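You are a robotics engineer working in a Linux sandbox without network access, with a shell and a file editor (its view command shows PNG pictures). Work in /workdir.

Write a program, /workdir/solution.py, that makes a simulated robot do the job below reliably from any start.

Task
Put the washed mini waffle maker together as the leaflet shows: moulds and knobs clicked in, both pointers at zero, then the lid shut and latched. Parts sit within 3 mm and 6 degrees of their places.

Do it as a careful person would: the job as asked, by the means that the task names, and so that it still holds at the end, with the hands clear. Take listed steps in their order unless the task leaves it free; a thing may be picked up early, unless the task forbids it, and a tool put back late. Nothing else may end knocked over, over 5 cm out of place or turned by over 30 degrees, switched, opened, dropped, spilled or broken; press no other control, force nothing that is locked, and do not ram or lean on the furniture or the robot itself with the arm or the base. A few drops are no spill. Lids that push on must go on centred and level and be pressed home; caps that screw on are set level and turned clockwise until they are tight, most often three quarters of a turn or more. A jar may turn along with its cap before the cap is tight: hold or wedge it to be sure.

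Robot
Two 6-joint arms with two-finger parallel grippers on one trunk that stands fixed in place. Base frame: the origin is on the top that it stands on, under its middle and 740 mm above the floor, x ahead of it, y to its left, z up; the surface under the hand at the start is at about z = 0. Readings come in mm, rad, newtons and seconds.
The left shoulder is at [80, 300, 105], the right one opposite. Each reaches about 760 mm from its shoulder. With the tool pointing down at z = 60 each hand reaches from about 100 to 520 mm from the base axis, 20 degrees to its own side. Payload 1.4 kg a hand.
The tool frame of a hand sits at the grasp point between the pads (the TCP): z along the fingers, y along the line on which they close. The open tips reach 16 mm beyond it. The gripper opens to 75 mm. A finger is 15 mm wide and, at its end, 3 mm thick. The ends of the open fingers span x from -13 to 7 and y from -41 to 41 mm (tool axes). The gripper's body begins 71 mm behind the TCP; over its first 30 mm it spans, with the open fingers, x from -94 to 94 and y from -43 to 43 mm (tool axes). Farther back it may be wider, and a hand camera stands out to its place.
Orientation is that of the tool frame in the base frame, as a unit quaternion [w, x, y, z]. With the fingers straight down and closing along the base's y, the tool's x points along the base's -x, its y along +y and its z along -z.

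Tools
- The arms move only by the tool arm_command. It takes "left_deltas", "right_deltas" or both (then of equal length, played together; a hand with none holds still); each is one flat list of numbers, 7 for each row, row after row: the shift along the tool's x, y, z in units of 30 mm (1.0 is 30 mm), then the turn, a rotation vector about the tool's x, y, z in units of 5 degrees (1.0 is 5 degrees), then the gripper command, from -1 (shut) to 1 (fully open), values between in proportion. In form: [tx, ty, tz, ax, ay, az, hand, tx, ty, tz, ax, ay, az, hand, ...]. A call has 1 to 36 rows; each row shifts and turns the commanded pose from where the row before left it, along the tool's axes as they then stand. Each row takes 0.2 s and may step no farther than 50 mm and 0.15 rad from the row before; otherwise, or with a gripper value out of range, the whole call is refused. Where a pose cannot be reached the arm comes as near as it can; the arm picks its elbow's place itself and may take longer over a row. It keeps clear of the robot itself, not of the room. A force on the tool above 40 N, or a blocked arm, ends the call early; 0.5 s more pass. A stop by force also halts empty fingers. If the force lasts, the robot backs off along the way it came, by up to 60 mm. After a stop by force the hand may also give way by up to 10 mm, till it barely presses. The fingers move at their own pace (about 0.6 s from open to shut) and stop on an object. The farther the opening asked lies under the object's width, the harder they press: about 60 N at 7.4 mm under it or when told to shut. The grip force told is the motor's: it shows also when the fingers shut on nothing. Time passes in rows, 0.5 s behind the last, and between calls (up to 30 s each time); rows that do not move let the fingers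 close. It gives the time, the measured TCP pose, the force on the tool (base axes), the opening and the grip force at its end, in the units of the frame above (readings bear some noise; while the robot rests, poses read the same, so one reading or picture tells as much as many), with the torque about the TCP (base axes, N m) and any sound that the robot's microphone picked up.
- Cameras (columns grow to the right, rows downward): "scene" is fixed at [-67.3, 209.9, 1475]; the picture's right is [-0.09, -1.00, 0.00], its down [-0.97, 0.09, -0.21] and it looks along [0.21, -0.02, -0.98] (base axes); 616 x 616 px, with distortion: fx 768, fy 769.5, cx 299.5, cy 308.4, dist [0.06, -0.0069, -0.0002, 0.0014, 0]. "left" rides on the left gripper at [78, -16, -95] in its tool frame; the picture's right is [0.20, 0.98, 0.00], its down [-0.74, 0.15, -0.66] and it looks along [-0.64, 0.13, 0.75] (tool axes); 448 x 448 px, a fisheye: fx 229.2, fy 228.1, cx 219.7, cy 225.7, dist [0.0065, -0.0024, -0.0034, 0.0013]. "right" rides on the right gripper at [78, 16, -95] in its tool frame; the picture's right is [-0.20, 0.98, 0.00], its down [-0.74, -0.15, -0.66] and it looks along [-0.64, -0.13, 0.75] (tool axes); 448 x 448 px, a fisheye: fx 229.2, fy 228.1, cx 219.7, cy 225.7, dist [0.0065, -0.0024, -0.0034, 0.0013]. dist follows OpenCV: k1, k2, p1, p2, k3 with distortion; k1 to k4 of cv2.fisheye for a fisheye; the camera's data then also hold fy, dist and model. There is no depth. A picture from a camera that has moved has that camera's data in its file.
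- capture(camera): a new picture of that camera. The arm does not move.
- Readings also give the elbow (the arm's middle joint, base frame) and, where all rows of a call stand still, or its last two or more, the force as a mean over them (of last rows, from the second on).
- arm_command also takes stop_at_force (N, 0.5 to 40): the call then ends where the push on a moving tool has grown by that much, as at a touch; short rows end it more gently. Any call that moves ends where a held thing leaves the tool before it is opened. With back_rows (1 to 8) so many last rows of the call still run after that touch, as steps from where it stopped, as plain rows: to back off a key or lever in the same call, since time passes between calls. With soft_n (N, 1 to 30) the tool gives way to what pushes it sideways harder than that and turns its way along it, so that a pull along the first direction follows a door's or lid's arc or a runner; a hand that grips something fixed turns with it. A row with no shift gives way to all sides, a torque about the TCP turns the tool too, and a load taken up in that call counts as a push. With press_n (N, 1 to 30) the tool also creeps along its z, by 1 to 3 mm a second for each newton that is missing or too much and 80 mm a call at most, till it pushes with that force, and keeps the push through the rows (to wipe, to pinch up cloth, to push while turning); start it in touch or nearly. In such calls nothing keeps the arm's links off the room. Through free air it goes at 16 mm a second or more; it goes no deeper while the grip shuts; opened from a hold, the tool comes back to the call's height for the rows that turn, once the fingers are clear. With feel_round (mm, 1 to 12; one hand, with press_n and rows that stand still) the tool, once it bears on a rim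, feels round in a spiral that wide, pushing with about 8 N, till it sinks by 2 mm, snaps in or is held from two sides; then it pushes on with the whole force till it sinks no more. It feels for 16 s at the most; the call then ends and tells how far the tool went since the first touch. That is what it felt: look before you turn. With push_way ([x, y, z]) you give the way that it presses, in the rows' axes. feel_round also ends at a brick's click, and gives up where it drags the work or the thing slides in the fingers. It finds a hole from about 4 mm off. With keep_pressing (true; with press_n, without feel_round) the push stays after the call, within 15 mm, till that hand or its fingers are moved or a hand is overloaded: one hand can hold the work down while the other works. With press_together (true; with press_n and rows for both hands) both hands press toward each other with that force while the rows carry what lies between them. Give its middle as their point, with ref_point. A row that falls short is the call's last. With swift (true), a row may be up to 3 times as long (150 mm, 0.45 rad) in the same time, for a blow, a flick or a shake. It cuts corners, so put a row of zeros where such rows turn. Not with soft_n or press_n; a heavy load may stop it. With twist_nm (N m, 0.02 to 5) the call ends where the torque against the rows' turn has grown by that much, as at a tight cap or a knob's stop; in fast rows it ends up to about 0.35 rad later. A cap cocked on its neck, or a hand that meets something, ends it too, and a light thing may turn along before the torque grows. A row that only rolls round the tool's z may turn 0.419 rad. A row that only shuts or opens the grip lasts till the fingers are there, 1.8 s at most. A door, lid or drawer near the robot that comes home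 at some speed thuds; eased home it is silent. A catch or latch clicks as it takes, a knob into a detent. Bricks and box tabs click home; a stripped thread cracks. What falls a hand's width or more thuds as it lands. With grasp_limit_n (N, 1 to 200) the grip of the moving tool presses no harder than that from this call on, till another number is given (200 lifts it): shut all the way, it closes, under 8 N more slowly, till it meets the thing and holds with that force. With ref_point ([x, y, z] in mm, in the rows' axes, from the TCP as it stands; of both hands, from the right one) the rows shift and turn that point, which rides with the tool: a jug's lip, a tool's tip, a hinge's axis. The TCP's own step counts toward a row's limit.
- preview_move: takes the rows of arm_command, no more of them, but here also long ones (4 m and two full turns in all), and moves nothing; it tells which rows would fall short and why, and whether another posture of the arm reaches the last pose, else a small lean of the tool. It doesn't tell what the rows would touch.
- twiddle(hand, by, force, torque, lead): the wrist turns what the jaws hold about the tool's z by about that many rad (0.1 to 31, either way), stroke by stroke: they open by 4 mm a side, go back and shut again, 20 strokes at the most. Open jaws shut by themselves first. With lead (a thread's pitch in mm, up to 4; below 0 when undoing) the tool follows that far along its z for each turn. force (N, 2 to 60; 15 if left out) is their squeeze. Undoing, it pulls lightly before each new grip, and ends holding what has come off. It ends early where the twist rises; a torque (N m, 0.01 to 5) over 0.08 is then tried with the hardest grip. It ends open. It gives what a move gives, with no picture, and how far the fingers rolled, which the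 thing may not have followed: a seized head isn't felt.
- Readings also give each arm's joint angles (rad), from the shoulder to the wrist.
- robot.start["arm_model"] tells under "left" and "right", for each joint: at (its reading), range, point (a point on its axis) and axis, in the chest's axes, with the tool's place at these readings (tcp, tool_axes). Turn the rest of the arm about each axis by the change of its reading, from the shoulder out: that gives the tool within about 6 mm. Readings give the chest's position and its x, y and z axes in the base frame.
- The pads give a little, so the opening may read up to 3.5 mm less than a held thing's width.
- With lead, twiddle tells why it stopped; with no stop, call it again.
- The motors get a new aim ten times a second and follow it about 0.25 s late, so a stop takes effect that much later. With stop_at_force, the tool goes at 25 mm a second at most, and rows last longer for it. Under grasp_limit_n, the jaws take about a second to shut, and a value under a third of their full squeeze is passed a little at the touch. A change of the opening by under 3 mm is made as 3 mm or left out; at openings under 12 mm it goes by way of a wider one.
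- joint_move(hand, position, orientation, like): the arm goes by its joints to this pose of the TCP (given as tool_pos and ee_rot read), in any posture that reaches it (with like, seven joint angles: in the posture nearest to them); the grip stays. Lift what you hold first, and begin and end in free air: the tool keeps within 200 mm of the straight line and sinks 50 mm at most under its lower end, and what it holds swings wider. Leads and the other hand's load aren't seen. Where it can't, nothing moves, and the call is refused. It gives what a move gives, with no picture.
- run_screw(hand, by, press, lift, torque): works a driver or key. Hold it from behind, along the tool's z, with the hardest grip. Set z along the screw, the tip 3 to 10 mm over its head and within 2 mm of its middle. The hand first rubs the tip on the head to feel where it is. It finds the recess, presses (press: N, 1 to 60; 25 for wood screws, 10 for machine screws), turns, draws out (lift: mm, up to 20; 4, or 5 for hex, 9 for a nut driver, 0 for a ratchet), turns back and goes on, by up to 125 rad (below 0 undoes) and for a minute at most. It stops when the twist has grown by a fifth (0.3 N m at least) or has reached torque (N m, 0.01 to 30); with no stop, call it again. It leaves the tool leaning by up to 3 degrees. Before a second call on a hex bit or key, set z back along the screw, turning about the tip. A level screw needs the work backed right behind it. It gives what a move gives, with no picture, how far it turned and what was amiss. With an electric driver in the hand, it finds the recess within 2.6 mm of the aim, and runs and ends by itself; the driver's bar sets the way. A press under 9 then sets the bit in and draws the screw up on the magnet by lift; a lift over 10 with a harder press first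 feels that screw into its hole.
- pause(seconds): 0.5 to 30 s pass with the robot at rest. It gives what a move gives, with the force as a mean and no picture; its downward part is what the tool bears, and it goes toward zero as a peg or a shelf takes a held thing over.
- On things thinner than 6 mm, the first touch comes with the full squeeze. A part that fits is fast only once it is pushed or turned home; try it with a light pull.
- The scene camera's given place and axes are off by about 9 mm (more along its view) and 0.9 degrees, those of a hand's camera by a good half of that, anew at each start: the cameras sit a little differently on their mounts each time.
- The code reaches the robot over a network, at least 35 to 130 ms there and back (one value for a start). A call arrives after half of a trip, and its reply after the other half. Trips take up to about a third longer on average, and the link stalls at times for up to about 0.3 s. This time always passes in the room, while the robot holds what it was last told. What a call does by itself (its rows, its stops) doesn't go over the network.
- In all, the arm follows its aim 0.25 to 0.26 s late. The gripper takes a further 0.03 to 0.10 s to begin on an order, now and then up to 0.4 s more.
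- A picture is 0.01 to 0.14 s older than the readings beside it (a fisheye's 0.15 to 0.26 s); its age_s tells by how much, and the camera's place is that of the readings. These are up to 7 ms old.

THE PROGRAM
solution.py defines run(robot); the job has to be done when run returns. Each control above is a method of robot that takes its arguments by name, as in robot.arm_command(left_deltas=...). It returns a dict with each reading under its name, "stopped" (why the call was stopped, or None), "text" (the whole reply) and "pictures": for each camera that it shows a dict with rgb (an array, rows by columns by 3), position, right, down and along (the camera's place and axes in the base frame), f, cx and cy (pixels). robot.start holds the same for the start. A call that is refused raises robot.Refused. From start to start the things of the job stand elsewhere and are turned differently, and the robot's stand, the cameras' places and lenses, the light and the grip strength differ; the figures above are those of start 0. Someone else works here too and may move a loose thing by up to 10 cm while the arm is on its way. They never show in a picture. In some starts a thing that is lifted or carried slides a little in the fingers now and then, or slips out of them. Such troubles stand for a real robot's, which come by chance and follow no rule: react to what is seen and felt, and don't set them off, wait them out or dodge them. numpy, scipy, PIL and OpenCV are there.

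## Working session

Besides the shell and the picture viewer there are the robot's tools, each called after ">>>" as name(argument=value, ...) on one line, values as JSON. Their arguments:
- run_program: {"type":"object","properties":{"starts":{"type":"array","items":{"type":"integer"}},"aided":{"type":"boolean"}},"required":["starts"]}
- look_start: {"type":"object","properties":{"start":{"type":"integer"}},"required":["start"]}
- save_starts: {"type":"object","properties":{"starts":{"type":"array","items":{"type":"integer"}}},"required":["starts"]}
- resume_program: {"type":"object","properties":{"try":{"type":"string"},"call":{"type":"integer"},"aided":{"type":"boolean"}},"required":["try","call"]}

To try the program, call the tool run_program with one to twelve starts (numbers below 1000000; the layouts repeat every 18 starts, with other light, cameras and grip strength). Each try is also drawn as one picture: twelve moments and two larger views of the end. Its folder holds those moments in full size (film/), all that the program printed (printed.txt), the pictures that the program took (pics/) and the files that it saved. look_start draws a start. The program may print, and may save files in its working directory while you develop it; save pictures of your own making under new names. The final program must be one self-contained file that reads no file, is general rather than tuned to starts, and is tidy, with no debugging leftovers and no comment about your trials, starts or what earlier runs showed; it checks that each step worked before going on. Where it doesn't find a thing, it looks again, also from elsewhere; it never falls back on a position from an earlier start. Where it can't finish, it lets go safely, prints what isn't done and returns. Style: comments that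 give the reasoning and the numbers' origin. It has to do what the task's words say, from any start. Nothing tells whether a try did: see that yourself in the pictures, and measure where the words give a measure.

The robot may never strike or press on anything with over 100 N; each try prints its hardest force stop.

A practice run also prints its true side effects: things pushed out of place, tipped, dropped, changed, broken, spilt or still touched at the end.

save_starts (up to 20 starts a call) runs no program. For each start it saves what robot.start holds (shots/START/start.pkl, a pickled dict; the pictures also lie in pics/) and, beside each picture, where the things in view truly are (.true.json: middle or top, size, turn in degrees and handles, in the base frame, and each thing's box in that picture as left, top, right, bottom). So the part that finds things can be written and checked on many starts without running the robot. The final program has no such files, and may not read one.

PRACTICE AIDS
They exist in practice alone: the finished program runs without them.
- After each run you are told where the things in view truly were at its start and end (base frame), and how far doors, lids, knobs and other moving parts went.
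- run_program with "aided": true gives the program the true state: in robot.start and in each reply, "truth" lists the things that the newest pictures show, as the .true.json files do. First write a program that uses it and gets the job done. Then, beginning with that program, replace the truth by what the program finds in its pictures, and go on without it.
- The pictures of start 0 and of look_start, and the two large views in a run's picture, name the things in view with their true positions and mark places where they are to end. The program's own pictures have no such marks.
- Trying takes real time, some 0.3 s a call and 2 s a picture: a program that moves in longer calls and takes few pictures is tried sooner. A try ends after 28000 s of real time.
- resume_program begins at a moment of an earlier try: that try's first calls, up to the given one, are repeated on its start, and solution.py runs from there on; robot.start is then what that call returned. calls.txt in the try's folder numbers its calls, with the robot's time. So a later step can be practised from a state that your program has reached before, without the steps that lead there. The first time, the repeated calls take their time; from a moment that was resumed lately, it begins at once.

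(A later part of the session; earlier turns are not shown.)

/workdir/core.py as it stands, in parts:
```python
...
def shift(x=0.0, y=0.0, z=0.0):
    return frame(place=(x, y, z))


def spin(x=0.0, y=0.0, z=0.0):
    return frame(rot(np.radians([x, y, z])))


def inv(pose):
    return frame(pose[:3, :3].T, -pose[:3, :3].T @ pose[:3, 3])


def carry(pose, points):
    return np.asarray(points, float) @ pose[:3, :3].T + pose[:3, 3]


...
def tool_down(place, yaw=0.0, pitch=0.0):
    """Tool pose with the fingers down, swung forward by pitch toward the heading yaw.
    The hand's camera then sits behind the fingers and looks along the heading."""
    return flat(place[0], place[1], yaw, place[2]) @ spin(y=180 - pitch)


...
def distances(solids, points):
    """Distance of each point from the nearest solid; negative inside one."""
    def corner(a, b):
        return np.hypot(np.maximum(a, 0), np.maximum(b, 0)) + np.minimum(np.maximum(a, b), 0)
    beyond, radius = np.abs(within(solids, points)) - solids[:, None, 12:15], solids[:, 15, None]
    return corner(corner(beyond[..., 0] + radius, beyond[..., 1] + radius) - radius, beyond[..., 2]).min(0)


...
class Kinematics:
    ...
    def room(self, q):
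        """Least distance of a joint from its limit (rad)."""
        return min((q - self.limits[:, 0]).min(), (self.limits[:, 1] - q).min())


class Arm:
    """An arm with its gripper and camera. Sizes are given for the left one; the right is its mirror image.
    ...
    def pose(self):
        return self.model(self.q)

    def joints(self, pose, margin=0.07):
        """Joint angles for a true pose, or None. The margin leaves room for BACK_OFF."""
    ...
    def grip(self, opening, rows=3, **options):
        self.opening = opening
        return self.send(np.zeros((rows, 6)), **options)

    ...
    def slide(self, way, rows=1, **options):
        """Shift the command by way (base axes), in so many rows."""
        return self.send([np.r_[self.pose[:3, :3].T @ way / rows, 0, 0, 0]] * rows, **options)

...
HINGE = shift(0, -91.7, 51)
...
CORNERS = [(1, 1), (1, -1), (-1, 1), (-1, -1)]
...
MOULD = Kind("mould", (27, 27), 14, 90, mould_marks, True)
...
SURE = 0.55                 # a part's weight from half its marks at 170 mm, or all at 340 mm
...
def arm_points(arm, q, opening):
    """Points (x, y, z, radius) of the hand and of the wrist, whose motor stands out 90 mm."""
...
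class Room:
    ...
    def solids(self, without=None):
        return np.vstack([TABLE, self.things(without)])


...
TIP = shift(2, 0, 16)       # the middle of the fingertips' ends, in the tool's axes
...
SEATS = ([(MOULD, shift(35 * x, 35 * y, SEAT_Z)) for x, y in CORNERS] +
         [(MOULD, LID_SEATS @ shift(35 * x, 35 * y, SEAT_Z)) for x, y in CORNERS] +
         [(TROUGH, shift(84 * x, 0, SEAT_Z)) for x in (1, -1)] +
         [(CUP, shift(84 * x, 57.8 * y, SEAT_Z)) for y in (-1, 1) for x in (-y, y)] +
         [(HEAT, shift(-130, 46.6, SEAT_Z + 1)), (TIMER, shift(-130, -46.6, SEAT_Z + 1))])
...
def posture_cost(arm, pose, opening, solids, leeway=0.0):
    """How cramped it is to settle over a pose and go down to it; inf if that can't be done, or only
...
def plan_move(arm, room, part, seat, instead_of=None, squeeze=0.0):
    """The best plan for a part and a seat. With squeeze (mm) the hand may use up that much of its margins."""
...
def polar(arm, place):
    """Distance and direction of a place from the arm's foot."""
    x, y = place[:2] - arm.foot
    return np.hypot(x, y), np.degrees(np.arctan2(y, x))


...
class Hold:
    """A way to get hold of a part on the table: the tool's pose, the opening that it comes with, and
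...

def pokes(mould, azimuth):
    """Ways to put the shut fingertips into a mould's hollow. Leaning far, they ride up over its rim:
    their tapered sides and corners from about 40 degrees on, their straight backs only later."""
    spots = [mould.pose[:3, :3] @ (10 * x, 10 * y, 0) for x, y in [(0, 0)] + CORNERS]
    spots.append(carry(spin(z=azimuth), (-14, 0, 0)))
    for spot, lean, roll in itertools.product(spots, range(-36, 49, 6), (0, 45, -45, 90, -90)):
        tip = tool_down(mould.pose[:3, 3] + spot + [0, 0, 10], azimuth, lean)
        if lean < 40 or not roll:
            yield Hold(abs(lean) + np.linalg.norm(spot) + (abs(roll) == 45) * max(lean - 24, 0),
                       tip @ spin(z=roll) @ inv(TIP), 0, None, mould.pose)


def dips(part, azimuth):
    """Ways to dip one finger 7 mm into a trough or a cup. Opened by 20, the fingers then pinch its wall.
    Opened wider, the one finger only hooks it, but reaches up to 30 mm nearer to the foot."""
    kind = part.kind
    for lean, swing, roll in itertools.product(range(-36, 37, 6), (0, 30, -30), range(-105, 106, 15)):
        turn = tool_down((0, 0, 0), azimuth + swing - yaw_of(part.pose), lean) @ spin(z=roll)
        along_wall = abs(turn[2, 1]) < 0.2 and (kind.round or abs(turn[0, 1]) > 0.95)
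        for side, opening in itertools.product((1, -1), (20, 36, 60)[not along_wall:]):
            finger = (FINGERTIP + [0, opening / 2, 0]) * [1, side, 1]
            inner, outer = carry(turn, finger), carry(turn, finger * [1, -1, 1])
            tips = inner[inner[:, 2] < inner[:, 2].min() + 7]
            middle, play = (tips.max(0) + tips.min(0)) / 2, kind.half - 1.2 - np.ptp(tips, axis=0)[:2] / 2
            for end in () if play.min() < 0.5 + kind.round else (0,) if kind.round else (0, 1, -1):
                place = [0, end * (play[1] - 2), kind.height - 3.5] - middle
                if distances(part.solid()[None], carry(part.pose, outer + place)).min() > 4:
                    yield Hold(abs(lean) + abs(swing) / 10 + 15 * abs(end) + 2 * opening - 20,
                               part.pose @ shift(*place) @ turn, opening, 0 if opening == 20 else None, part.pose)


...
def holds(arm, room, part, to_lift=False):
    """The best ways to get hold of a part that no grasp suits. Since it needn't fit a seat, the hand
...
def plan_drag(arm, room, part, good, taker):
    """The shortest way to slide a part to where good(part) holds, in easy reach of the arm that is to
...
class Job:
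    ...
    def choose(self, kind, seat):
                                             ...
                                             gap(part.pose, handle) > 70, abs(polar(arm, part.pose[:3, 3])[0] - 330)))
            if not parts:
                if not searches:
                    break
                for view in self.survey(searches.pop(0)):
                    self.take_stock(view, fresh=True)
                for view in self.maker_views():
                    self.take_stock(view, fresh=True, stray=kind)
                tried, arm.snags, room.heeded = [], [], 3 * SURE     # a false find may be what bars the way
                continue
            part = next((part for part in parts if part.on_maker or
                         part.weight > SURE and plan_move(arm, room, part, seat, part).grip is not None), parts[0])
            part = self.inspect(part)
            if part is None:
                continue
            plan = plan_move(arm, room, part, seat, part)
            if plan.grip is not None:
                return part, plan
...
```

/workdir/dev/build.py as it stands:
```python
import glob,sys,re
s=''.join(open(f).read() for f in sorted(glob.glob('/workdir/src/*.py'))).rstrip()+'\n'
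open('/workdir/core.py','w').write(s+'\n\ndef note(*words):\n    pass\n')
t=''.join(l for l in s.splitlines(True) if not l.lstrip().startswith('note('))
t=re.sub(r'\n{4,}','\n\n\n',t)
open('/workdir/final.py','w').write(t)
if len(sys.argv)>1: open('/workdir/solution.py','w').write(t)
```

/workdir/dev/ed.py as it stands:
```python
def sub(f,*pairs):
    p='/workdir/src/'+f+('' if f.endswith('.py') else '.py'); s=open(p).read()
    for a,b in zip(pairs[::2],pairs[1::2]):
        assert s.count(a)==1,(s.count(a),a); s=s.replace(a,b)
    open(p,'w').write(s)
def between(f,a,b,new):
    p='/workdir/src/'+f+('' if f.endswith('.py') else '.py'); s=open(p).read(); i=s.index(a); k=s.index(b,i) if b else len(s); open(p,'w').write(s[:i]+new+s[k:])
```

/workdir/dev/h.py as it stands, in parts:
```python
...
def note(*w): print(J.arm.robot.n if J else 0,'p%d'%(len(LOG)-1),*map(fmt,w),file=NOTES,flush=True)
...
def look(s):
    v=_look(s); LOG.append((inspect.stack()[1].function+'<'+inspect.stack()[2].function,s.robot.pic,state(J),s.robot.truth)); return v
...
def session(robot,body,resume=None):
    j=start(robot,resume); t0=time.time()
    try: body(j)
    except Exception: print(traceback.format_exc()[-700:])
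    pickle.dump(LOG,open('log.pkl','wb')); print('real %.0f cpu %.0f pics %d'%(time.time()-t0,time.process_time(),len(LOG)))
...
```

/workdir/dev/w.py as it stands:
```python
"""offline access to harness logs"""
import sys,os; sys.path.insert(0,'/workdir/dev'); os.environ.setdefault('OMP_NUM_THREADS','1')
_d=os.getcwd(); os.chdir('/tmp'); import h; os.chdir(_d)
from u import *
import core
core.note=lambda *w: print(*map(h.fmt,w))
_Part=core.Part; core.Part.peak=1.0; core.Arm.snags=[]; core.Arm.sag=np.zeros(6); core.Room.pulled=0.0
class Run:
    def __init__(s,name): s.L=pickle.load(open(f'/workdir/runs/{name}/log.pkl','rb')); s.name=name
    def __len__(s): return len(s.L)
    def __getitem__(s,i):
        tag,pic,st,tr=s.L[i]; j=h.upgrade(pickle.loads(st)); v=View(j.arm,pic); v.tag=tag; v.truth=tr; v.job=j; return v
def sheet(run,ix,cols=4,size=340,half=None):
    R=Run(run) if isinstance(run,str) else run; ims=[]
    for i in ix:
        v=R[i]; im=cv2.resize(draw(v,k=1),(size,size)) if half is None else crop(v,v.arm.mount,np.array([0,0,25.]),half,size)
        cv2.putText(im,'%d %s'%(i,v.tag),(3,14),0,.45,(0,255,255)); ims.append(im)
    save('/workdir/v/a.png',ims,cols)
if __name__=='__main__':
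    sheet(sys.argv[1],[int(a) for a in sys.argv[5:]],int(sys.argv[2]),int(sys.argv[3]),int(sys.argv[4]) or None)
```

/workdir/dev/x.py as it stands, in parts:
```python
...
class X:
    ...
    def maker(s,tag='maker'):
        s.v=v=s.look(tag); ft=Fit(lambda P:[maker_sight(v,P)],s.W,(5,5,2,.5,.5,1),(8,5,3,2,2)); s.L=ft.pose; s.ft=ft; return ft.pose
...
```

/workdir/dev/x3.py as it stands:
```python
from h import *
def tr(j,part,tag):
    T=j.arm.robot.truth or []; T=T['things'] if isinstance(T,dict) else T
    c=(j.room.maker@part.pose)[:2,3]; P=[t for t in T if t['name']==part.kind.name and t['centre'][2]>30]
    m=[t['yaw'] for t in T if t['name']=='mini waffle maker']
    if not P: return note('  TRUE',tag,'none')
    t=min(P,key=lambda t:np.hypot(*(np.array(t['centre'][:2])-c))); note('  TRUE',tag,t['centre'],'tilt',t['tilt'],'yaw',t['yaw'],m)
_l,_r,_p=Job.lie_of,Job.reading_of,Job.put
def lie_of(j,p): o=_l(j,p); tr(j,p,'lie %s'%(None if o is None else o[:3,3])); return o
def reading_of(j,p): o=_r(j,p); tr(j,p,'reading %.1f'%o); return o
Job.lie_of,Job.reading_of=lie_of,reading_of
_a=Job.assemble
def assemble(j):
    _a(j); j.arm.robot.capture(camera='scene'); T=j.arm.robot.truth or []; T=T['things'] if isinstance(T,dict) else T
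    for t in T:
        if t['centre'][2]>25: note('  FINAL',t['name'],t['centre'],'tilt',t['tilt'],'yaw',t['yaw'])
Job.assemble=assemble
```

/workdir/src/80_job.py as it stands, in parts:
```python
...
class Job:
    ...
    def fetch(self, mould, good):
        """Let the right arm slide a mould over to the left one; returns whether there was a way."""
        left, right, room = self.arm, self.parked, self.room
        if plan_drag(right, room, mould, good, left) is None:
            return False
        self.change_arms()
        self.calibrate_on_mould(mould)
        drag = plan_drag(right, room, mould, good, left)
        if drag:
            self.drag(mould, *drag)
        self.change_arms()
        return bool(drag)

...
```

```bash
cd /workdir; cut -c1-160 runs/047_start125/notes.txt | head -90; cd dev; python - <<'E'
from w import *
R=Run('047_start125')
print([(i,R[i].tag[:14]) for i in range(len(R)) if R[i].arm.side=='right' or 'insp' in R[i].tag])
E
```

```text
261 p-1   TEXT arm_command left joints allow a turn about the tool's z of: [2.443, -1.92]
263 p-1   TEXT capture taken
296 p15   TEXT arm_command right joints allow a turn about the tool's z of: [2.094, -2.094]
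309 p22   mould 0.82 93 [ 2.4 15.6  1.8 -0.9 -1.2 -2.8] [0.4 0.8 0.7 1.3 1.6 0. ]
309 p22   tuned [-0.  -6.6  5.8 28.4  2.6 -6.6] [24.3 -3.4  0.5  0.  -0.   0. ]
311 p23   mould 0.80 90 [-0.3  3.1 -0.4  0.7  0.2 -2.9] [0.4 0.9 0.6 1.2 1.6 0. ]
311 p23   tuned [  0.   -3.9   4.2  15.    5.1 -15.8] [22.7 -5.4  0.  -0.  -0.   0. ]
313 p24   mould 0.77 87 [ 2.   1.   3.4  0.1 -0.6 -2.2] [0.4 0.9 0.7 1.  1.6 0. ]
313 p24   tuned [ -0.   -0.5   5.8  14.8   6.7 -30.1] [23.3 -6.6 -0.2 -0.  -0.   0. ]
313 p24 drag [-229.7   69.4    0. ]
313 p24 hold mould [663.6 -74.3] 0 None lean 42.00 cost 42.15
317 p25   refit 0.68 92 [ 0.7  2.6  0.8  0.1 -0.1 -2. ]
320 p25   came down [0.2 0.1 6.2] [1, 2]
321 p25   left 242.33 15.92 [-1.6 -1.6  4.1]
349 p33   mould 0.72 81 [ 0.3 -8.3 -3.9 -0.1  0.2 -0.7] [0.4 0.8 0.7 1.4 1.6 0.1]
349 p33   tuned [  0.   -5.    4.7  20.6   7.2 -15.1] [16.5 -1.8  0.1 -0.  -0.   0. ]
351 p34   mould 0.76 86 [ 2.   2.9  1.  -0.1 -0.  -1.4] [0.4 0.9 0.7 1.1 1.6 0. ]
351 p34   tuned [  0.   -2.6   5.4  17.3   5.4 -18.3] [17.9 -5.5  0.  -0.  -0.   0. ]
353 p35   mould 0.78 88 [ 0.5  1.4  0.5  0.2 -0.4 -1. ] [0.4 1.  0.6 1.1 1.6 0. ]
353 p35   tuned [ -0.   -1.3   6.3  16.7   6.6 -28.9] [19.  -5.9 -0.2 -0.  -0.   0. ]
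353 p35 drag [-230.    68.6    0. ]
353 p35 hold mould [664.2 -71.7] 0 None lean 42.00 cost 56.34
356 p36   refit 0.67 92 [ 0.7  3.4  0.9  0.2 -0.1 -1.9]
360 p36   came down [1.  0.8 5.9] [1, 2]
361 p36   left 242.62 15.50 [2.5 0.5 6.7]
389 p44   mould 0.75 85 [-2.9 -6.3 -5.  -0.2  0.3  0.2] [0.4 0.8 0.6 1.4 1.6 0.1]
389 p44   tuned [  0.   -6.    5.   22.6   5.6 -11.4] [15.6  1.   0.2 -0.  -0.   0. ]
391 p45   mould 0.81 91 [ 0.8  3.5  0.6  0.5  0.2 -0.4] [0.4 0.9 0.6 1.2 1.6 0. ]
391 p45   tuned [ -0.    0.3   3.5   7.4   5.5 -18.6] [13.9 -3.2 -0.3 -0.  -0.   0. ]
393 p46   mould 0.80 90 [ 2.4  1.1 -0.6  0.1 -0.4 -0.1] [0.4 1.  0.5 1.1 1.6 0. ]
393 p46   tuned [ -0.    0.7   4.8   9.5   6.3 -27.9] [14.6 -4.9 -0.4 -0.  -0.   0. ]
393 p46 drag [-230.3   67.6    0. ]
393 p46 hold mould [664.5 -68.1] 0 None lean 36.00 cost 70.80
397 p47   refit 0.80 100 [-1.   4.3 -0.8  0.  -0.1  0.3]
403 p47   came down [-1.2  1.1  6. ] [1, 2]
404 p47   left 240.08 15.11 [-2.9 -1.1  3.4]
405 p47   left 206.18 15.89 [9.5 3.  5.1]
416 p48 drag [-182.    54.6    0. ]
416 p48 hold mould [629.5 -51.5] 0 None lean 48.00 cost 82.70
419 p49   refit 0.65 80 [-2.2 -3.9  2.3 -0.1  0.1 -5.6]
422 p49   came down [ 1.1 -1.5  6.5] [1, 2]
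423 p49   left 193.48 16.29 [0.8 0.3 4.3]
449 p57   mould 0.70 79 [-2.3  3.1 -5.5  0.1  0.2 -0.3] [0.4 0.7 0.9 1.3 1.6 0. ]
449 p57   tuned [ -0.   -1.2   3.    9.6   8.3 -17.3] [17.3 -3.5 -0.3 -0.  -0.   0. ]
451 p58   mould 0.76 86 [ 1.6  1.7 -2.2 -0.5 -0.6 -0.8] [0.4 0.9 0.5 1.4 1.6 0. ]
451 p58   tuned [  0.   -3.9   6.7  22.9   7.4 -17.1] [23.  -3.8  0.  -0.  -0.   0. ]
453 p59   mould 0.80 90 [ 0.4  2.2 -2.2  0.3 -0.2 -0.5] [0.4 1.  0.6 1.2 1.6 0. ]
453 p59   tuned [ -0.   -2.1   6.6  19.    8.6 -29. ] [23.5 -5.2 -0.2 -0.  -0.   0. ]
453 p59 drag [-181.8   55.1    0. ]
453 p59 hold mould [635.2 -57.3] 0 None lean 36.00 cost 36.77
457 p60   refit 0.79 107 [ 0.7  2.8 -1.5  0.1  0.  -0.6]
462 p60   came down [ 0.3 -0.5  5.3] [1, 2]
463 p60   left 190.41 15.18 [1.3 0.1 5.5]
464 p60   left 155.19 16.17 [10.4  2.6  5.4]
465 p60   left 92.25 16.15 [8.  3.3 4.8]
476 p61 drag [-54.1  36.    0. ]
476 p61 hold mould [526.3 -10.1] 0 None lean 18.00 cost 22.33
480 p62   refit 0.90 95 [-1.   2.5 -0.7 -0.1 -0.  -0.2]
483 p62   came down [-1.1  1.   3.2] [1, 2]
484 p62   left 68.83 13.06 [0.8 1.6 4.8]
485 p62   left 33.33 12.38 [ 7.7 -4.5  4.5]
486 p62   left -1.97 12.22 [ 7.3 -3.1  4.4]
494 p63 mould [ -34.5 -218.3] from [473.2  23.2] cost 6.72 pitch 15.00
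497 p64   refit 0.87 113 [ 0.2  0.3  1.2 -0.1  0.  -0.3]
499 p64   came down [-0.5  0.  -0.5] [1, 2]
500 p64   gripped 52.80 [-0.6  0.  -0.3  0.2 -0.1  0. ]
503 p65   held 0.63 68 2 [-0.1  0.6  0.7  0.6 -0.8 -0.3]
503 p65   maker 0.68 363 [-0.3  0.2 -1.  -0.  -0.2  0.2]
505 p66   held 0.65 70 2 [ 0.1  0.5  0.6  0.6 -0.2 -0.2]
505 p66   maker 0.67 376 [-0.9 -0.1 -0.5 -0.2 -0.2  0.2]
506 p66   down [-0.6  0.3  3.3  0.   0.1 -0.2]
507 p66   press 12 [401.3 196.1  58.5] [14.9  1.7] 0
508 p66   press 20 [401.2 196.   57.2] [15.6  1.4] 1
509 p66     eased [-5.5  1.6  4.1]
514 p66 STATE mould t 1127.40
[(0, 'inspect<choose'), (15, 'inspect<choose'), (16, 'look_from<cali'), (17, 'look_from<cali'), (18, 'look_from<cali'), (19, 'look_from<cali'), (20, 'look_from<cali'), (21, 'look_from<cali'), (22, 'look_from<cali'), (23, 'look_from<cali'), (24, 'look_from<cali'), (25, 'refit<come_dow'), (26, 'inspect<choose'), (27, 'look_from<cali'), (28, 'look_from<cali'), (29, 'look_from<cali'), (30, 'look_from<cali'), (31, 'look_from<cali'), (32, 'look_from<cali'), (33, 'look_from<cali'), (34, 'look_from<cali'), (35, 'look_from<cali'), (36, 'refit<come_dow'), (37, 'inspect<choose'), (38, 'look_from<cali'), (39, 'look_from<cali'), (40, 'look_from<cali'), (41, 'look_from<cali'), (42, 'look_from<cali'), (43, 'look_from<cali'), (44, 'look_from<cali'), (45, 'look_from<cali'), (46, 'look_from<cali'), (47, 'refit<come_dow'), (48, 'inspect<choose'), (50, 'inspect<choose'), (51, 'look_from<cali'), (52, 'look_from<cali'), (53, 'look_from<cali'), (54, 'look_from<cali'), (55, 'look_from<cali'), (56, 'look_from<cali'), (57, 'look_from<cali'), (58, 'look_from<cali'), (59, 'look_from<cali'), (60, 'refit<come_dow'), (61, 'inspect<choose'), (63, 'inspect<choose')]
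```

```bash
cd /workdir; python - <<'E'
import sys; sys.path.insert(0,'dev')
from ed import *
between('70_plan','def pokes(','def dips(','''def pokes(mould, azimuth):
    """Ways to put the shut fingertips into a mould's hollow. From a lean of about 36 degrees on, they slide off it."""
    spots = [mould.pose[:3, :3] @ (10 * x, 10 * y, 0) for x, y in [(0, 0)] + CORNERS]
    spots.append(carry(spin(z=azimuth), (-14, 0, 0)))
    for spot, lean, swing, roll in itertools.product(spots, range(-36, 37, 6), (0, 20, -20), (0, 45, -45, 90, -90)):
        tip = tool_down(mould.pose[:3, 3] + spot + [0, 0, 10], azimuth + swing, lean)
        yield Hold(abs(lean) + np.linalg.norm(spot) + abs(swing) / 4 + (1 + (abs(roll) == 45)) * max(lean - 24, 0),
                   tip @ spin(z=roll) @ inv(TIP), 0, None, mould.pose)


''')
sub('80_job','''        if plan_drag(right, room, mould, good, left) is None:
            return False
''','''        place = mould.pose[:3, 3]
        if polar(left, place)[0] < 600 or polar(right, place)[0] > 680:      # each arm's reach ends at about 660
            return False
''')
E
python dev/build.py; cat > dev/t127.py <<'E'
from w import *
import time
np.set_printoptions(precision=1,suppress=True,linewidth=200)
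R=Run('047_start125'); seat=SEATS[7][1]
for i in (25,36,47):
  j=R[i].job; room=j.room; Rr,L=j.arm,j.parked
  p=max((p for p in room.loose if p.kind is MOULD),key=lambda p:polar(L,p.pose[:3,3])[0]); P=p.pose
  for dx in (0,15):
    p.pose=shift(dx)@P; t=time.time()
    H=holds(Rr,room,p); print(p.pose[:2,3],len(H),[(int(np.degrees(np.arccos(-h.pose[2,2])).round()),int(h.cost),float(Rr.joints(h.pose)[5].round(1))) for h in H[:6]],end=' ')
    d=plan_drag(Rr,room,p,lambda there: plan_move(L,room,there,seat,p).grip is not None,L)
    print(d and (d[1],int(d[0].cost)),round(time.time()-t))
E
python dev/t127.py; grep -n "^def\|^class\|^    def" src/80_job.py | wc -l
```

```text
[663.6 -74.3] 17 [(36, 69, 0.1), (36, 69, 0.1), (36, 70, -1.1), (36, 70, -1.1), (36, 76, -0.7), (36, 76, -0.7)] (array([-229.7,   69.4,    0. ]), 69) 12
[678.6 -74.3] 5 [(36, 97, -0.7), (36, 98, 0.1), (36, 98, -0.7), (36, 98, 0.1), (36, 103, -1.1)] (array([-230.5,   66.9,    0. ]), 97) 11
[664.2 -71.7] 9 [(36, 72, -1.1), (36, 72, -1.1), (36, 76, -0.7), (36, 76, -0.7), (36, 84, -0.7), (36, 97, -1.1)] (array([-230. ,   68.6,    0. ]), 72) 11
[679.2 -71.7] 4 [(36, 106, -0.7), (36, 106, -0.7), (36, 111, -1.1), (36, 111, -1.1)] (array([-230.7,   66.1,    0. ]), 106) 12
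[664.5 -68.1] 7 [(36, 82, -0.7), (36, 82, -0.7), (36, 90, -1.1), (36, 91, -1.1), (36, 97, -0.7), (36, 104, 1.1)] (array([-230.3,   67.6,    0. ]), 82) 11
[679.5 -68.1] 2 [(36, 118, -0.7), (36, 119, -0.7)] (array([-231. ,   65.1,    0. ]), 118) 12
40
```

```bash
cd /workdir; cat > dev/t126.py <<'E'
from w import *
np.set_printoptions(precision=1,suppress=True,linewidth=200)
R=Run('047_start125'); j=R[25].job; room=j.room; arm,L=j.arm,j.parked
p=max((p for p in room.loose if p.kind is MOULD),key=lambda p:polar(L,p.pose[:3,3])[0])
S=room.solids(without=p); az=polar(arm,p.pose[:3,3])[1]; print(polar(arm,p.pose[:3,3]),room.gap,[s for s in room.fixed[-2:]])
for lean in (30,36):
 for swing in (0,-20,-35):
  for roll in (0,45,-45,-70,90,-90):
    pose=tool_down(p.pose[:3,3]+carry(spin(z=az),(-14,0,0))+[0,0,10],az+swing,lean)@spin(z=roll)@inv(TIP)
    q=arm.joints(pose,0.1)
    if q is None: continue
    P=arm_points(arm,q,0); d=np.array([distances(s[None],P[:,:3])-P[:,3] for s in S]); a,b=np.unravel_index(d.argmin(),d.shape)
    print(lean,swing,roll,q,d.min().round(1),a,b-len(P),P[b],round(posture_cost(arm,pose,0,S),0))
E
python dev/t126.py; cd dev; python w.py 047_start125 4 340 0 24 25 47 49
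```

```text
(np.float64(644.3023175084141), np.float64(20.503869437452963)) [570.3 -68.7] [array([   0.9,    0. ,   -0.5, -626. ,    0. ,    1. ,    0. , -465.4,    0.5,    0. ,    0.9, -350.2,  127.5,  434.6,  222.5,    0. ]), array([   0.9,    0. ,   -0.5, -626. ,    0. ,    1. ,    0. ,  534.1,    0.5,    0. ,    0.9, -350.2,  127.5,  365.9,  222.5,    0. ])]
30 0 -70 [ 0.5  1.   0.8  0.8  1.6 -1.1] -4.6 6 -12 [ 588.7 -179.8   84.4   23. ] inf
30 0 90 [0.3 0.9 1.  0.7 1.5 1.5] -24.1 6 -36 [ 638.2 -186.3   94.8    6. ] inf
30 0 -90 [ 0.5  1.   1.   0.7  1.6 -1.4] -21.1 6 -12 [ 614.6 -181.3   98.1   23. ] inf
30 -20 45 [0.4 1.1 0.6 0.9 1.7 1.1] -15.4 6 -35 [ 644.8 -177.6   96.3    6. ] inf
30 -20 90 [0.4 0.9 1.1 0.7 1.7 1.9] -13.1 6 -38 [ 639.6 -175.3  116.3    6. ] inf
36 0 0 [0.4 1.  0.8 0.7 1.6 0.1] 7.0 0 -306 [647.7 -83.5   7.    0. ] 8.0
36 0 45 [0.3 1.  0.9 0.6 1.5 0.8] -18.6 6 -34 [ 659.3 -180.8  111.3    6. ] inf
36 0 -45 [ 0.4  1.   0.9  0.6  1.6 -0.7] 6.6 0 -170 [646.7 -82.2   6.6   0. ] 2.0
36 0 -70 [ 0.5  0.9  1.1  0.5  1.6 -1.1] -3.4 6 -12 [ 581.9 -182.3   74.2   23. ] inf
36 0 90 [0.3 0.8 1.2 0.4 1.5 1.6] -23.0 6 -37 [ 641.2 -185.2   73.1    6. ] inf
36 0 -90 [ 0.5  0.9  1.2  0.4  1.6 -1.4] -17.4 6 -12 [ 606.3 -184.4   90.4   23. ] inf
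36 -20 0 [0.4 1.1 0.6 0.8 1.8 0.4] 7.0 0 -306 [646.5 -82.3   7.    0. ] 22.0
36 -20 45 [0.4 0.9 1.  0.6 1.8 1.1] -15.4 6 -35 [ 635.8 -177.6   95.1    6. ] inf
36 -20 -45 [ 0.5  1.1  0.6  0.8  1.8 -0.4] 5.9 5 -39 [634.1  18.9  95.1   6. ] 30.0
36 -20 -70 [ 0.5  1.1  0.7  0.7  1.9 -0.8] 0.4 5 -39 [597.6  25.2  68.6   6. ] 32.0
36 -20 90 [0.4 0.8 1.3 0.4 1.8 1.9] -13.1 6 -39 [ 640.3 -175.3   98.3    6. ] inf
36 -20 -90 [ 0.5  1.   0.9  0.7  1.9 -1.1] 8.1 5 -35 [638.6  16.7  98.3   6. ] 3.0
36 -35 45 [0.4 1.  0.9 0.8 1.9 1.4] -2.2 6 -35 [ 610.8 -170.5   95.1    6. ] inf
```

View /workdir/v/a.png

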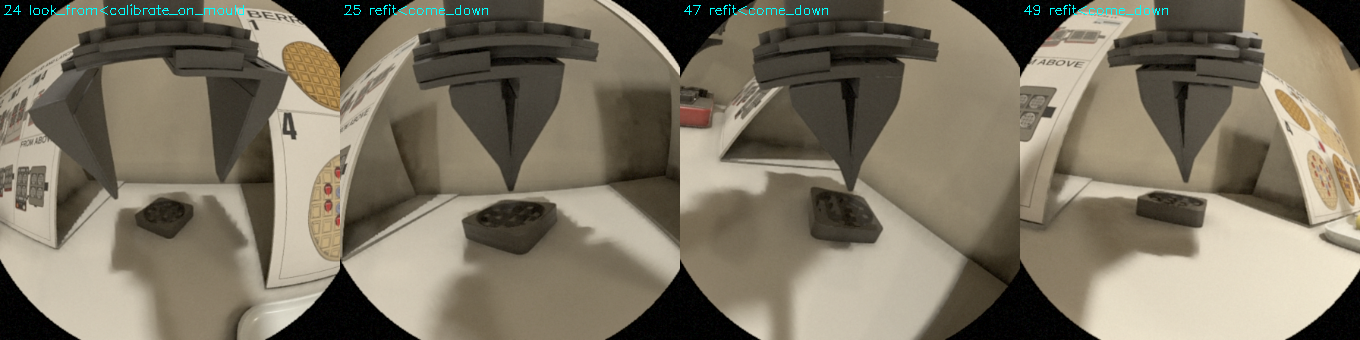

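```bash
cd /workdir; python - <<'E'
import sys; sys.path.insert(0,'dev')
from ed import *
sub('80_job','''                tried, arm.snags, room.heeded = [], [], 3 * SURE     # a false find may be what bars the way
''','''                tried, arm.snags, self.parked.snags = [], [], []
                room.heeded = 3 * SURE      # a false find may be what bars the way
''')
E
python dev/build.py; cat > solution.py <<'E'
import sys; sys.path.insert(0,'/workdir/dev')
from x3 import *
import h
_f=Arm.follow; AT=[80,110]; CATCH=[True,False]
def ang(j):
    x,y,z=carry(inv(j.room.maker@HINGE)@j.arm.pose,(-1,0,6)); return (np.degrees(np.arctan2(z,-y))+97.4)%360-90
def follow(a,path,slack,most=30.0,force=None):
    for t in _f(a,path,slack,most,force):
        if force is not None and AT and ang(h.J)>AT[0]:
            AT.pop(0); note('FORCED SLIP',ang(h.J)); a.grip(75); a.slide(np.array([0,0,30.]),3); a.grip(0,6); h.J.arm.look()
        yield t
Arm.follow=follow
_c=Job.catch_lid
def catch(j,q): return _c(j,q) if CATCH.pop(0) else False
Job.catch_lid=catch
def run(robot): session(robot,whole,('042_start108',608))
E
```

```text
(no output)
```

>>> resume_program(try="042_start108", call=608)

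```text
start 108: the program ran to its end; ended at 1610 s after 156 calls; force stops 0; side effects: none; picture: runs/048_start108/film.png
truly, at the start (base frame, mm): mini waffle maker middle [382.0, 513.0, 28.0], turned -92.0 degrees; drip trough middle [260.0, 326.0, 8.0], turned -91.0 degrees; drip trough middle [153.0, 271.0, 8.0], turned -58.0 degrees; corner cup middle [180.0, 443.0, 8.0], turned -62.0 degrees; corner cup middle [256.0, 239.0, 8.0], turned -72.0 degrees; corner cup middle [358.0, 185.0, 8.0], turned -87.0 degrees; corner cup middle [485.0, 183.0, 8.0], turned -100.0 degrees; mini mould middle [132.0, 112.0, 7.0], turned -80.0 degrees; mini mould middle [239.0, 34.0, 7.0], turned -120.0 degrees; mini mould middle [416.0, 185.0, 7.0], turned -95.0 degrees; mini mould middle [339.0, 13.0, 7.0], turned -100.0 degrees; mini mould middle [380.0, 90.0, 7.0], turned -81.0 degrees; mini mould middle [418.0, 4.0, 7.0], turned -90.0 degrees; mini mould middle [532.0, 89.0, 7.0], turned -96.0 degrees; mini mould middle [520.0, 10.0, 7.0], turned -98.0 degrees; heat knob middle [312.0, 207.0, 9.0], turned -92.0 degrees
truly, at the end (base frame, mm): mini waffle maker middle [381.0, 475.0, 28.0], turned -93.0 degrees; drip trough middle [321.0, 486.0, 44.0], turned -93.0 degrees; corner cup middle [319.0, 429.0, 44.0], turned 31.0 degrees; heat knob middle [278.0, 536.0, 46.0], turned -92.0 degrees; timer knob middle [274.0, 442.0, 46.0], turned -93.0 degrees; raspberry middle [403.0, -170.0, 14.0], turned 63.0 degrees; big waffle middle [358.0, -410.0, 19.0], turned -90.0 degrees; raspberry middle [353.0, -170.0, 14.0], turned -78.0 degrees; breakfast plate middle [358.0, -410.0, 8.0], turned -90.0 degrees; blueberry middle [453.0, -170.0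, 12.0], turned 94.0 degrees; raspberry middle [303.0, -170.0, 14.0], turned 141.0 degrees; blueberry middle [403.0, -121.0, 12.0], turned 0.0 degrees; raspberry middle [353.0, -121.0, 14.0], turned -31.0 degrees; fruit dish middle [378.0, -121.0, 6.0], turned -90.0 degrees; blueberry middle [453.0, -121.0, 12.0], turned 141.0 degrees; raspberry middle [253.0, -170.0, 14.0], turned 0.0 degrees
truly, parts that move: waffle maker lid turns from 0 (shut) to 180 (open) degrees: 180 at the start, -0 to 180 on the way, -0 at the end; lid latch turns from 0 (shut) to 90 (open) degrees: 90 at the start, -0 to 90 on the way, -0 at the end
Trying again: the handle slipped from the fingers
Trying again: the handle slipped from the fingers
undone []
real 455 cpu 21 pics 18
```

```bash
cd /workdir; awk '/  lid /{n++; if(n%4)next} {print}' runs/048_start108/notes.txt | cut -c1-120 | head -70; cd dev; python w.py 048_start108 6 250 0 $(seq 6 17)
```

```text
609 p-1   TEXT arm_command left joints allow a turn about the tool's z of: [2.094, -2.094]
610 p-1   TEXT capture taken
610 p0   maker 0.76 350 [ 1.4  0.2  0.5  0.1 -0.2  0.1]
610 p0   lie 1.00 0.58 0.44 [3.2 0.  2. ]
610 p0   TRUE lie [0. 0. 0.] none
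610 p0 STATE drip trough t 1292.50
612 p1   maker 0.71 452 [-1.   0.3 -0.3  0.1  0.1  0. ]
612 p1   lie 1.00 0.57 0.50 [2.2 0.  2. ]
612 p1   TRUE lie [0. 0. 0.] none
612 p1 STATE drip trough t 1296.20
614 p2   maker 0.75 485 [ 0.7 -0.9  0.5  0.2 -0.4 -0.1]
614 p2   lie 1.00 0.61 0.59 [-3.5  2.   4. ]
616 p3   maker 0.69 446 [ 0.7 -1.4 -0.2 -0.2 -0.2  0. ]
616 p3   lie 1.00 0.49 0.50 [ 2.8 -1.6  2. ]
616 p3   TRUE lie [0. 0. 0.] none
616 p3 STATE corner cup t 1306.00
618 p4   maker 0.70 635 [-1.7  1.8 -1.   0.1  0.2  0.1]
618 p4   lie 1.00 0.63 0.66 [0. 4. 4.]
620 p5   maker 0.67 500 [ 0.3 -0.5 -0.5  0.1  0.2 -0.1]
620 p5   lie 1.00 0.62 0.64 [4. 0. 4.]
620 p5   TRUE lie [0. 0. 0.] none
620 p5 STATE corner cup t 1316.70
622 p6   maker 0.72 404 [ 0.3  2.5 -0.2  0.6 -0.1  0.2]
622 p6   lie 1.00 0.53 0.51 [-1.2  0.   2. ]
625 p7   maker 0.66 333 [-1.  -2.8 -1.4  0.1  0.3 -0.3]
625 p7   lie 1.00 0.40 0.42 [-0.  -3.2  2. ]
625 p7   TRUE lie [0. 0. 0.] none
625 p7 STATE corner cup t 1332.30
627 p8   maker 0.77 303 [ 1.8  1.3  0.5  0.1 -0.4  0.3]
627 p8   lie 1.00 0.47 0.45 [-3.5 -2.   4. ]
627 p8   TRUE lie [0. 0. 0.] none
627 p8 STATE corner cup t 1340.40
628 p8 STATE all t 1340.40
630 p9   maker 0.64 139 [-2.  -1.4 -0.4  0.1 -0.1 -0.2]
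633 p9 straddle [-0.4  2.   0.2 -0.   0.1 -0.3]
634 p9 pinch 42.00
634 p9 lid to [175.  36.   0.] 4.00 44.00 14.00
638 p9   lid 3.16 17.23 (-1.57 -0.28) [ 0.8  0.5 -8.5] 42.00
642 p9   lid 1.36 42.37 (0.65 -0.40) [ 1.6 -0.2 -9.2] 43.00
646 p9   lid 2.93 65.15 (-0.07 -0.98) [ 2.3 -2.9 -8.3] 46.20
649 p9 FORCED SLIP 81.98
651 p9   TEXT arm_command left hand out of reach, approached as far as the arm can: row 2 (row 2: joint 4 at its end (1 
659 p10   caught 0.00
663 p10 TROUBLE the handle slipped from the fingers
667 p11   knobs 0.84 61 [ 0.6  0.4  0.3 -0.   0.   0.1]
667 p11   maker 0.70 431 [ 0.2  1.3 -1.2  0.3 -0.1  0.1]
669 p12   maker 0.62 135 [-2.4 -2.7 -0.   0.2  0.1  0. ]
671 p12 straddle [-0.   1.5  0.1 -0.2 -0.4 -0.1]
672 p12 pinch 42.00
672 p12 lid to [175.  36.   0.] 4.00 44.00 14.00
673 p12   lid 9.11 3.35 (-0.01 -0.15) [ 0.2  2.6 -8.3] 42.00
677 p12   lid 3.76 28.98 (-0.97 -0.69) [  4.4  -1.  -10.6] 42.00
681 p12   lid 2.89 53.19 (0.77 -0.52) [  2.4  -0.9 -10. ] 45.00
685 p12   lid 4.97 76.51 (0.41 -0.85) [-1.7 -2.4 -9.1] 47.00
689 p12   lid 1.87 102.13 (1.54 -0.46) [-5.6 -3.3 -6.5] 47.20
691 p12 FORCED SLIP 114.26
700 p13   SOUND ['heard: thud']
700 p13 TROUBLE the handle slipped from the fingers
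704 p14   knobs 0.79 58 [ 2.   0.2  0.5 -0.   0.  -0.6]
704 p14   maker 0.10 63 [-0.  -0.3  0.6 -0.2  0.1 -0. ]
704 p14 flap (0 25)
707 p15   knobs 0.80 66 [ 1.  -0.1  0.4  0.  -0.  -0.1]
709 p15 straddle [-0.4  0.3 -0.6 -0.1  0.1 -0.1]
710 p15 pinch 29.80
711 p15   flap 1.71 a 4.06 r -0.16 [ 1.9  2.2 -6. ] 29.80
712 p15   flap 5.26 a 3.86 r -0.25 [-0.9  1.6 -6.2] 29.80
713 p15   flap 4.74 a 5.07 r -0.35 [ 2.   2.2 -8.2] 29.80
714 p15   flap 4.28 a 6.15 r -0.25 [ 2.8  2.7 -9. ] 29.80
715 p15   flap 7.18 a 7.41 r -0.31 [  1.1   2.9 -10.1] 29.80
716 p15   flap 3.11 a 16.83 r -0.05 [  1.6   3.3 -12. ] 30.00
```

View /workdir/v/a.png

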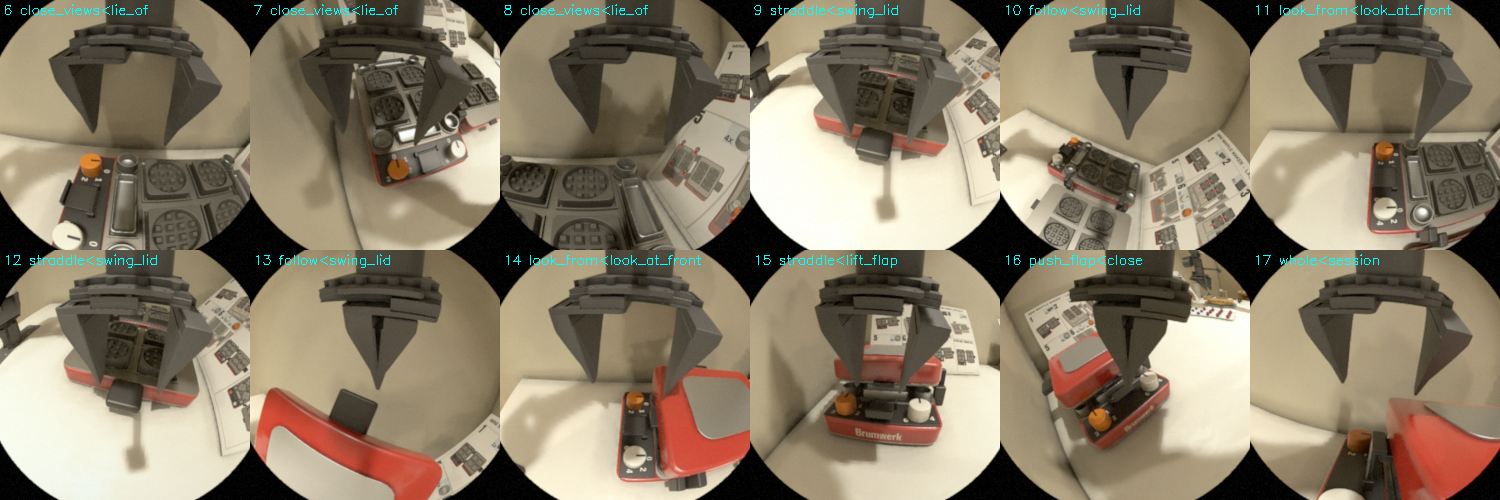

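```bash
cd /workdir; cat > solution.py <<'E'
import sys; sys.path.insert(0,'/workdir/dev')
from x3 import *
def run(robot): session(robot,whole)
E
cp solution.py dev/harness_solution.py
```

```text
(no output)
```

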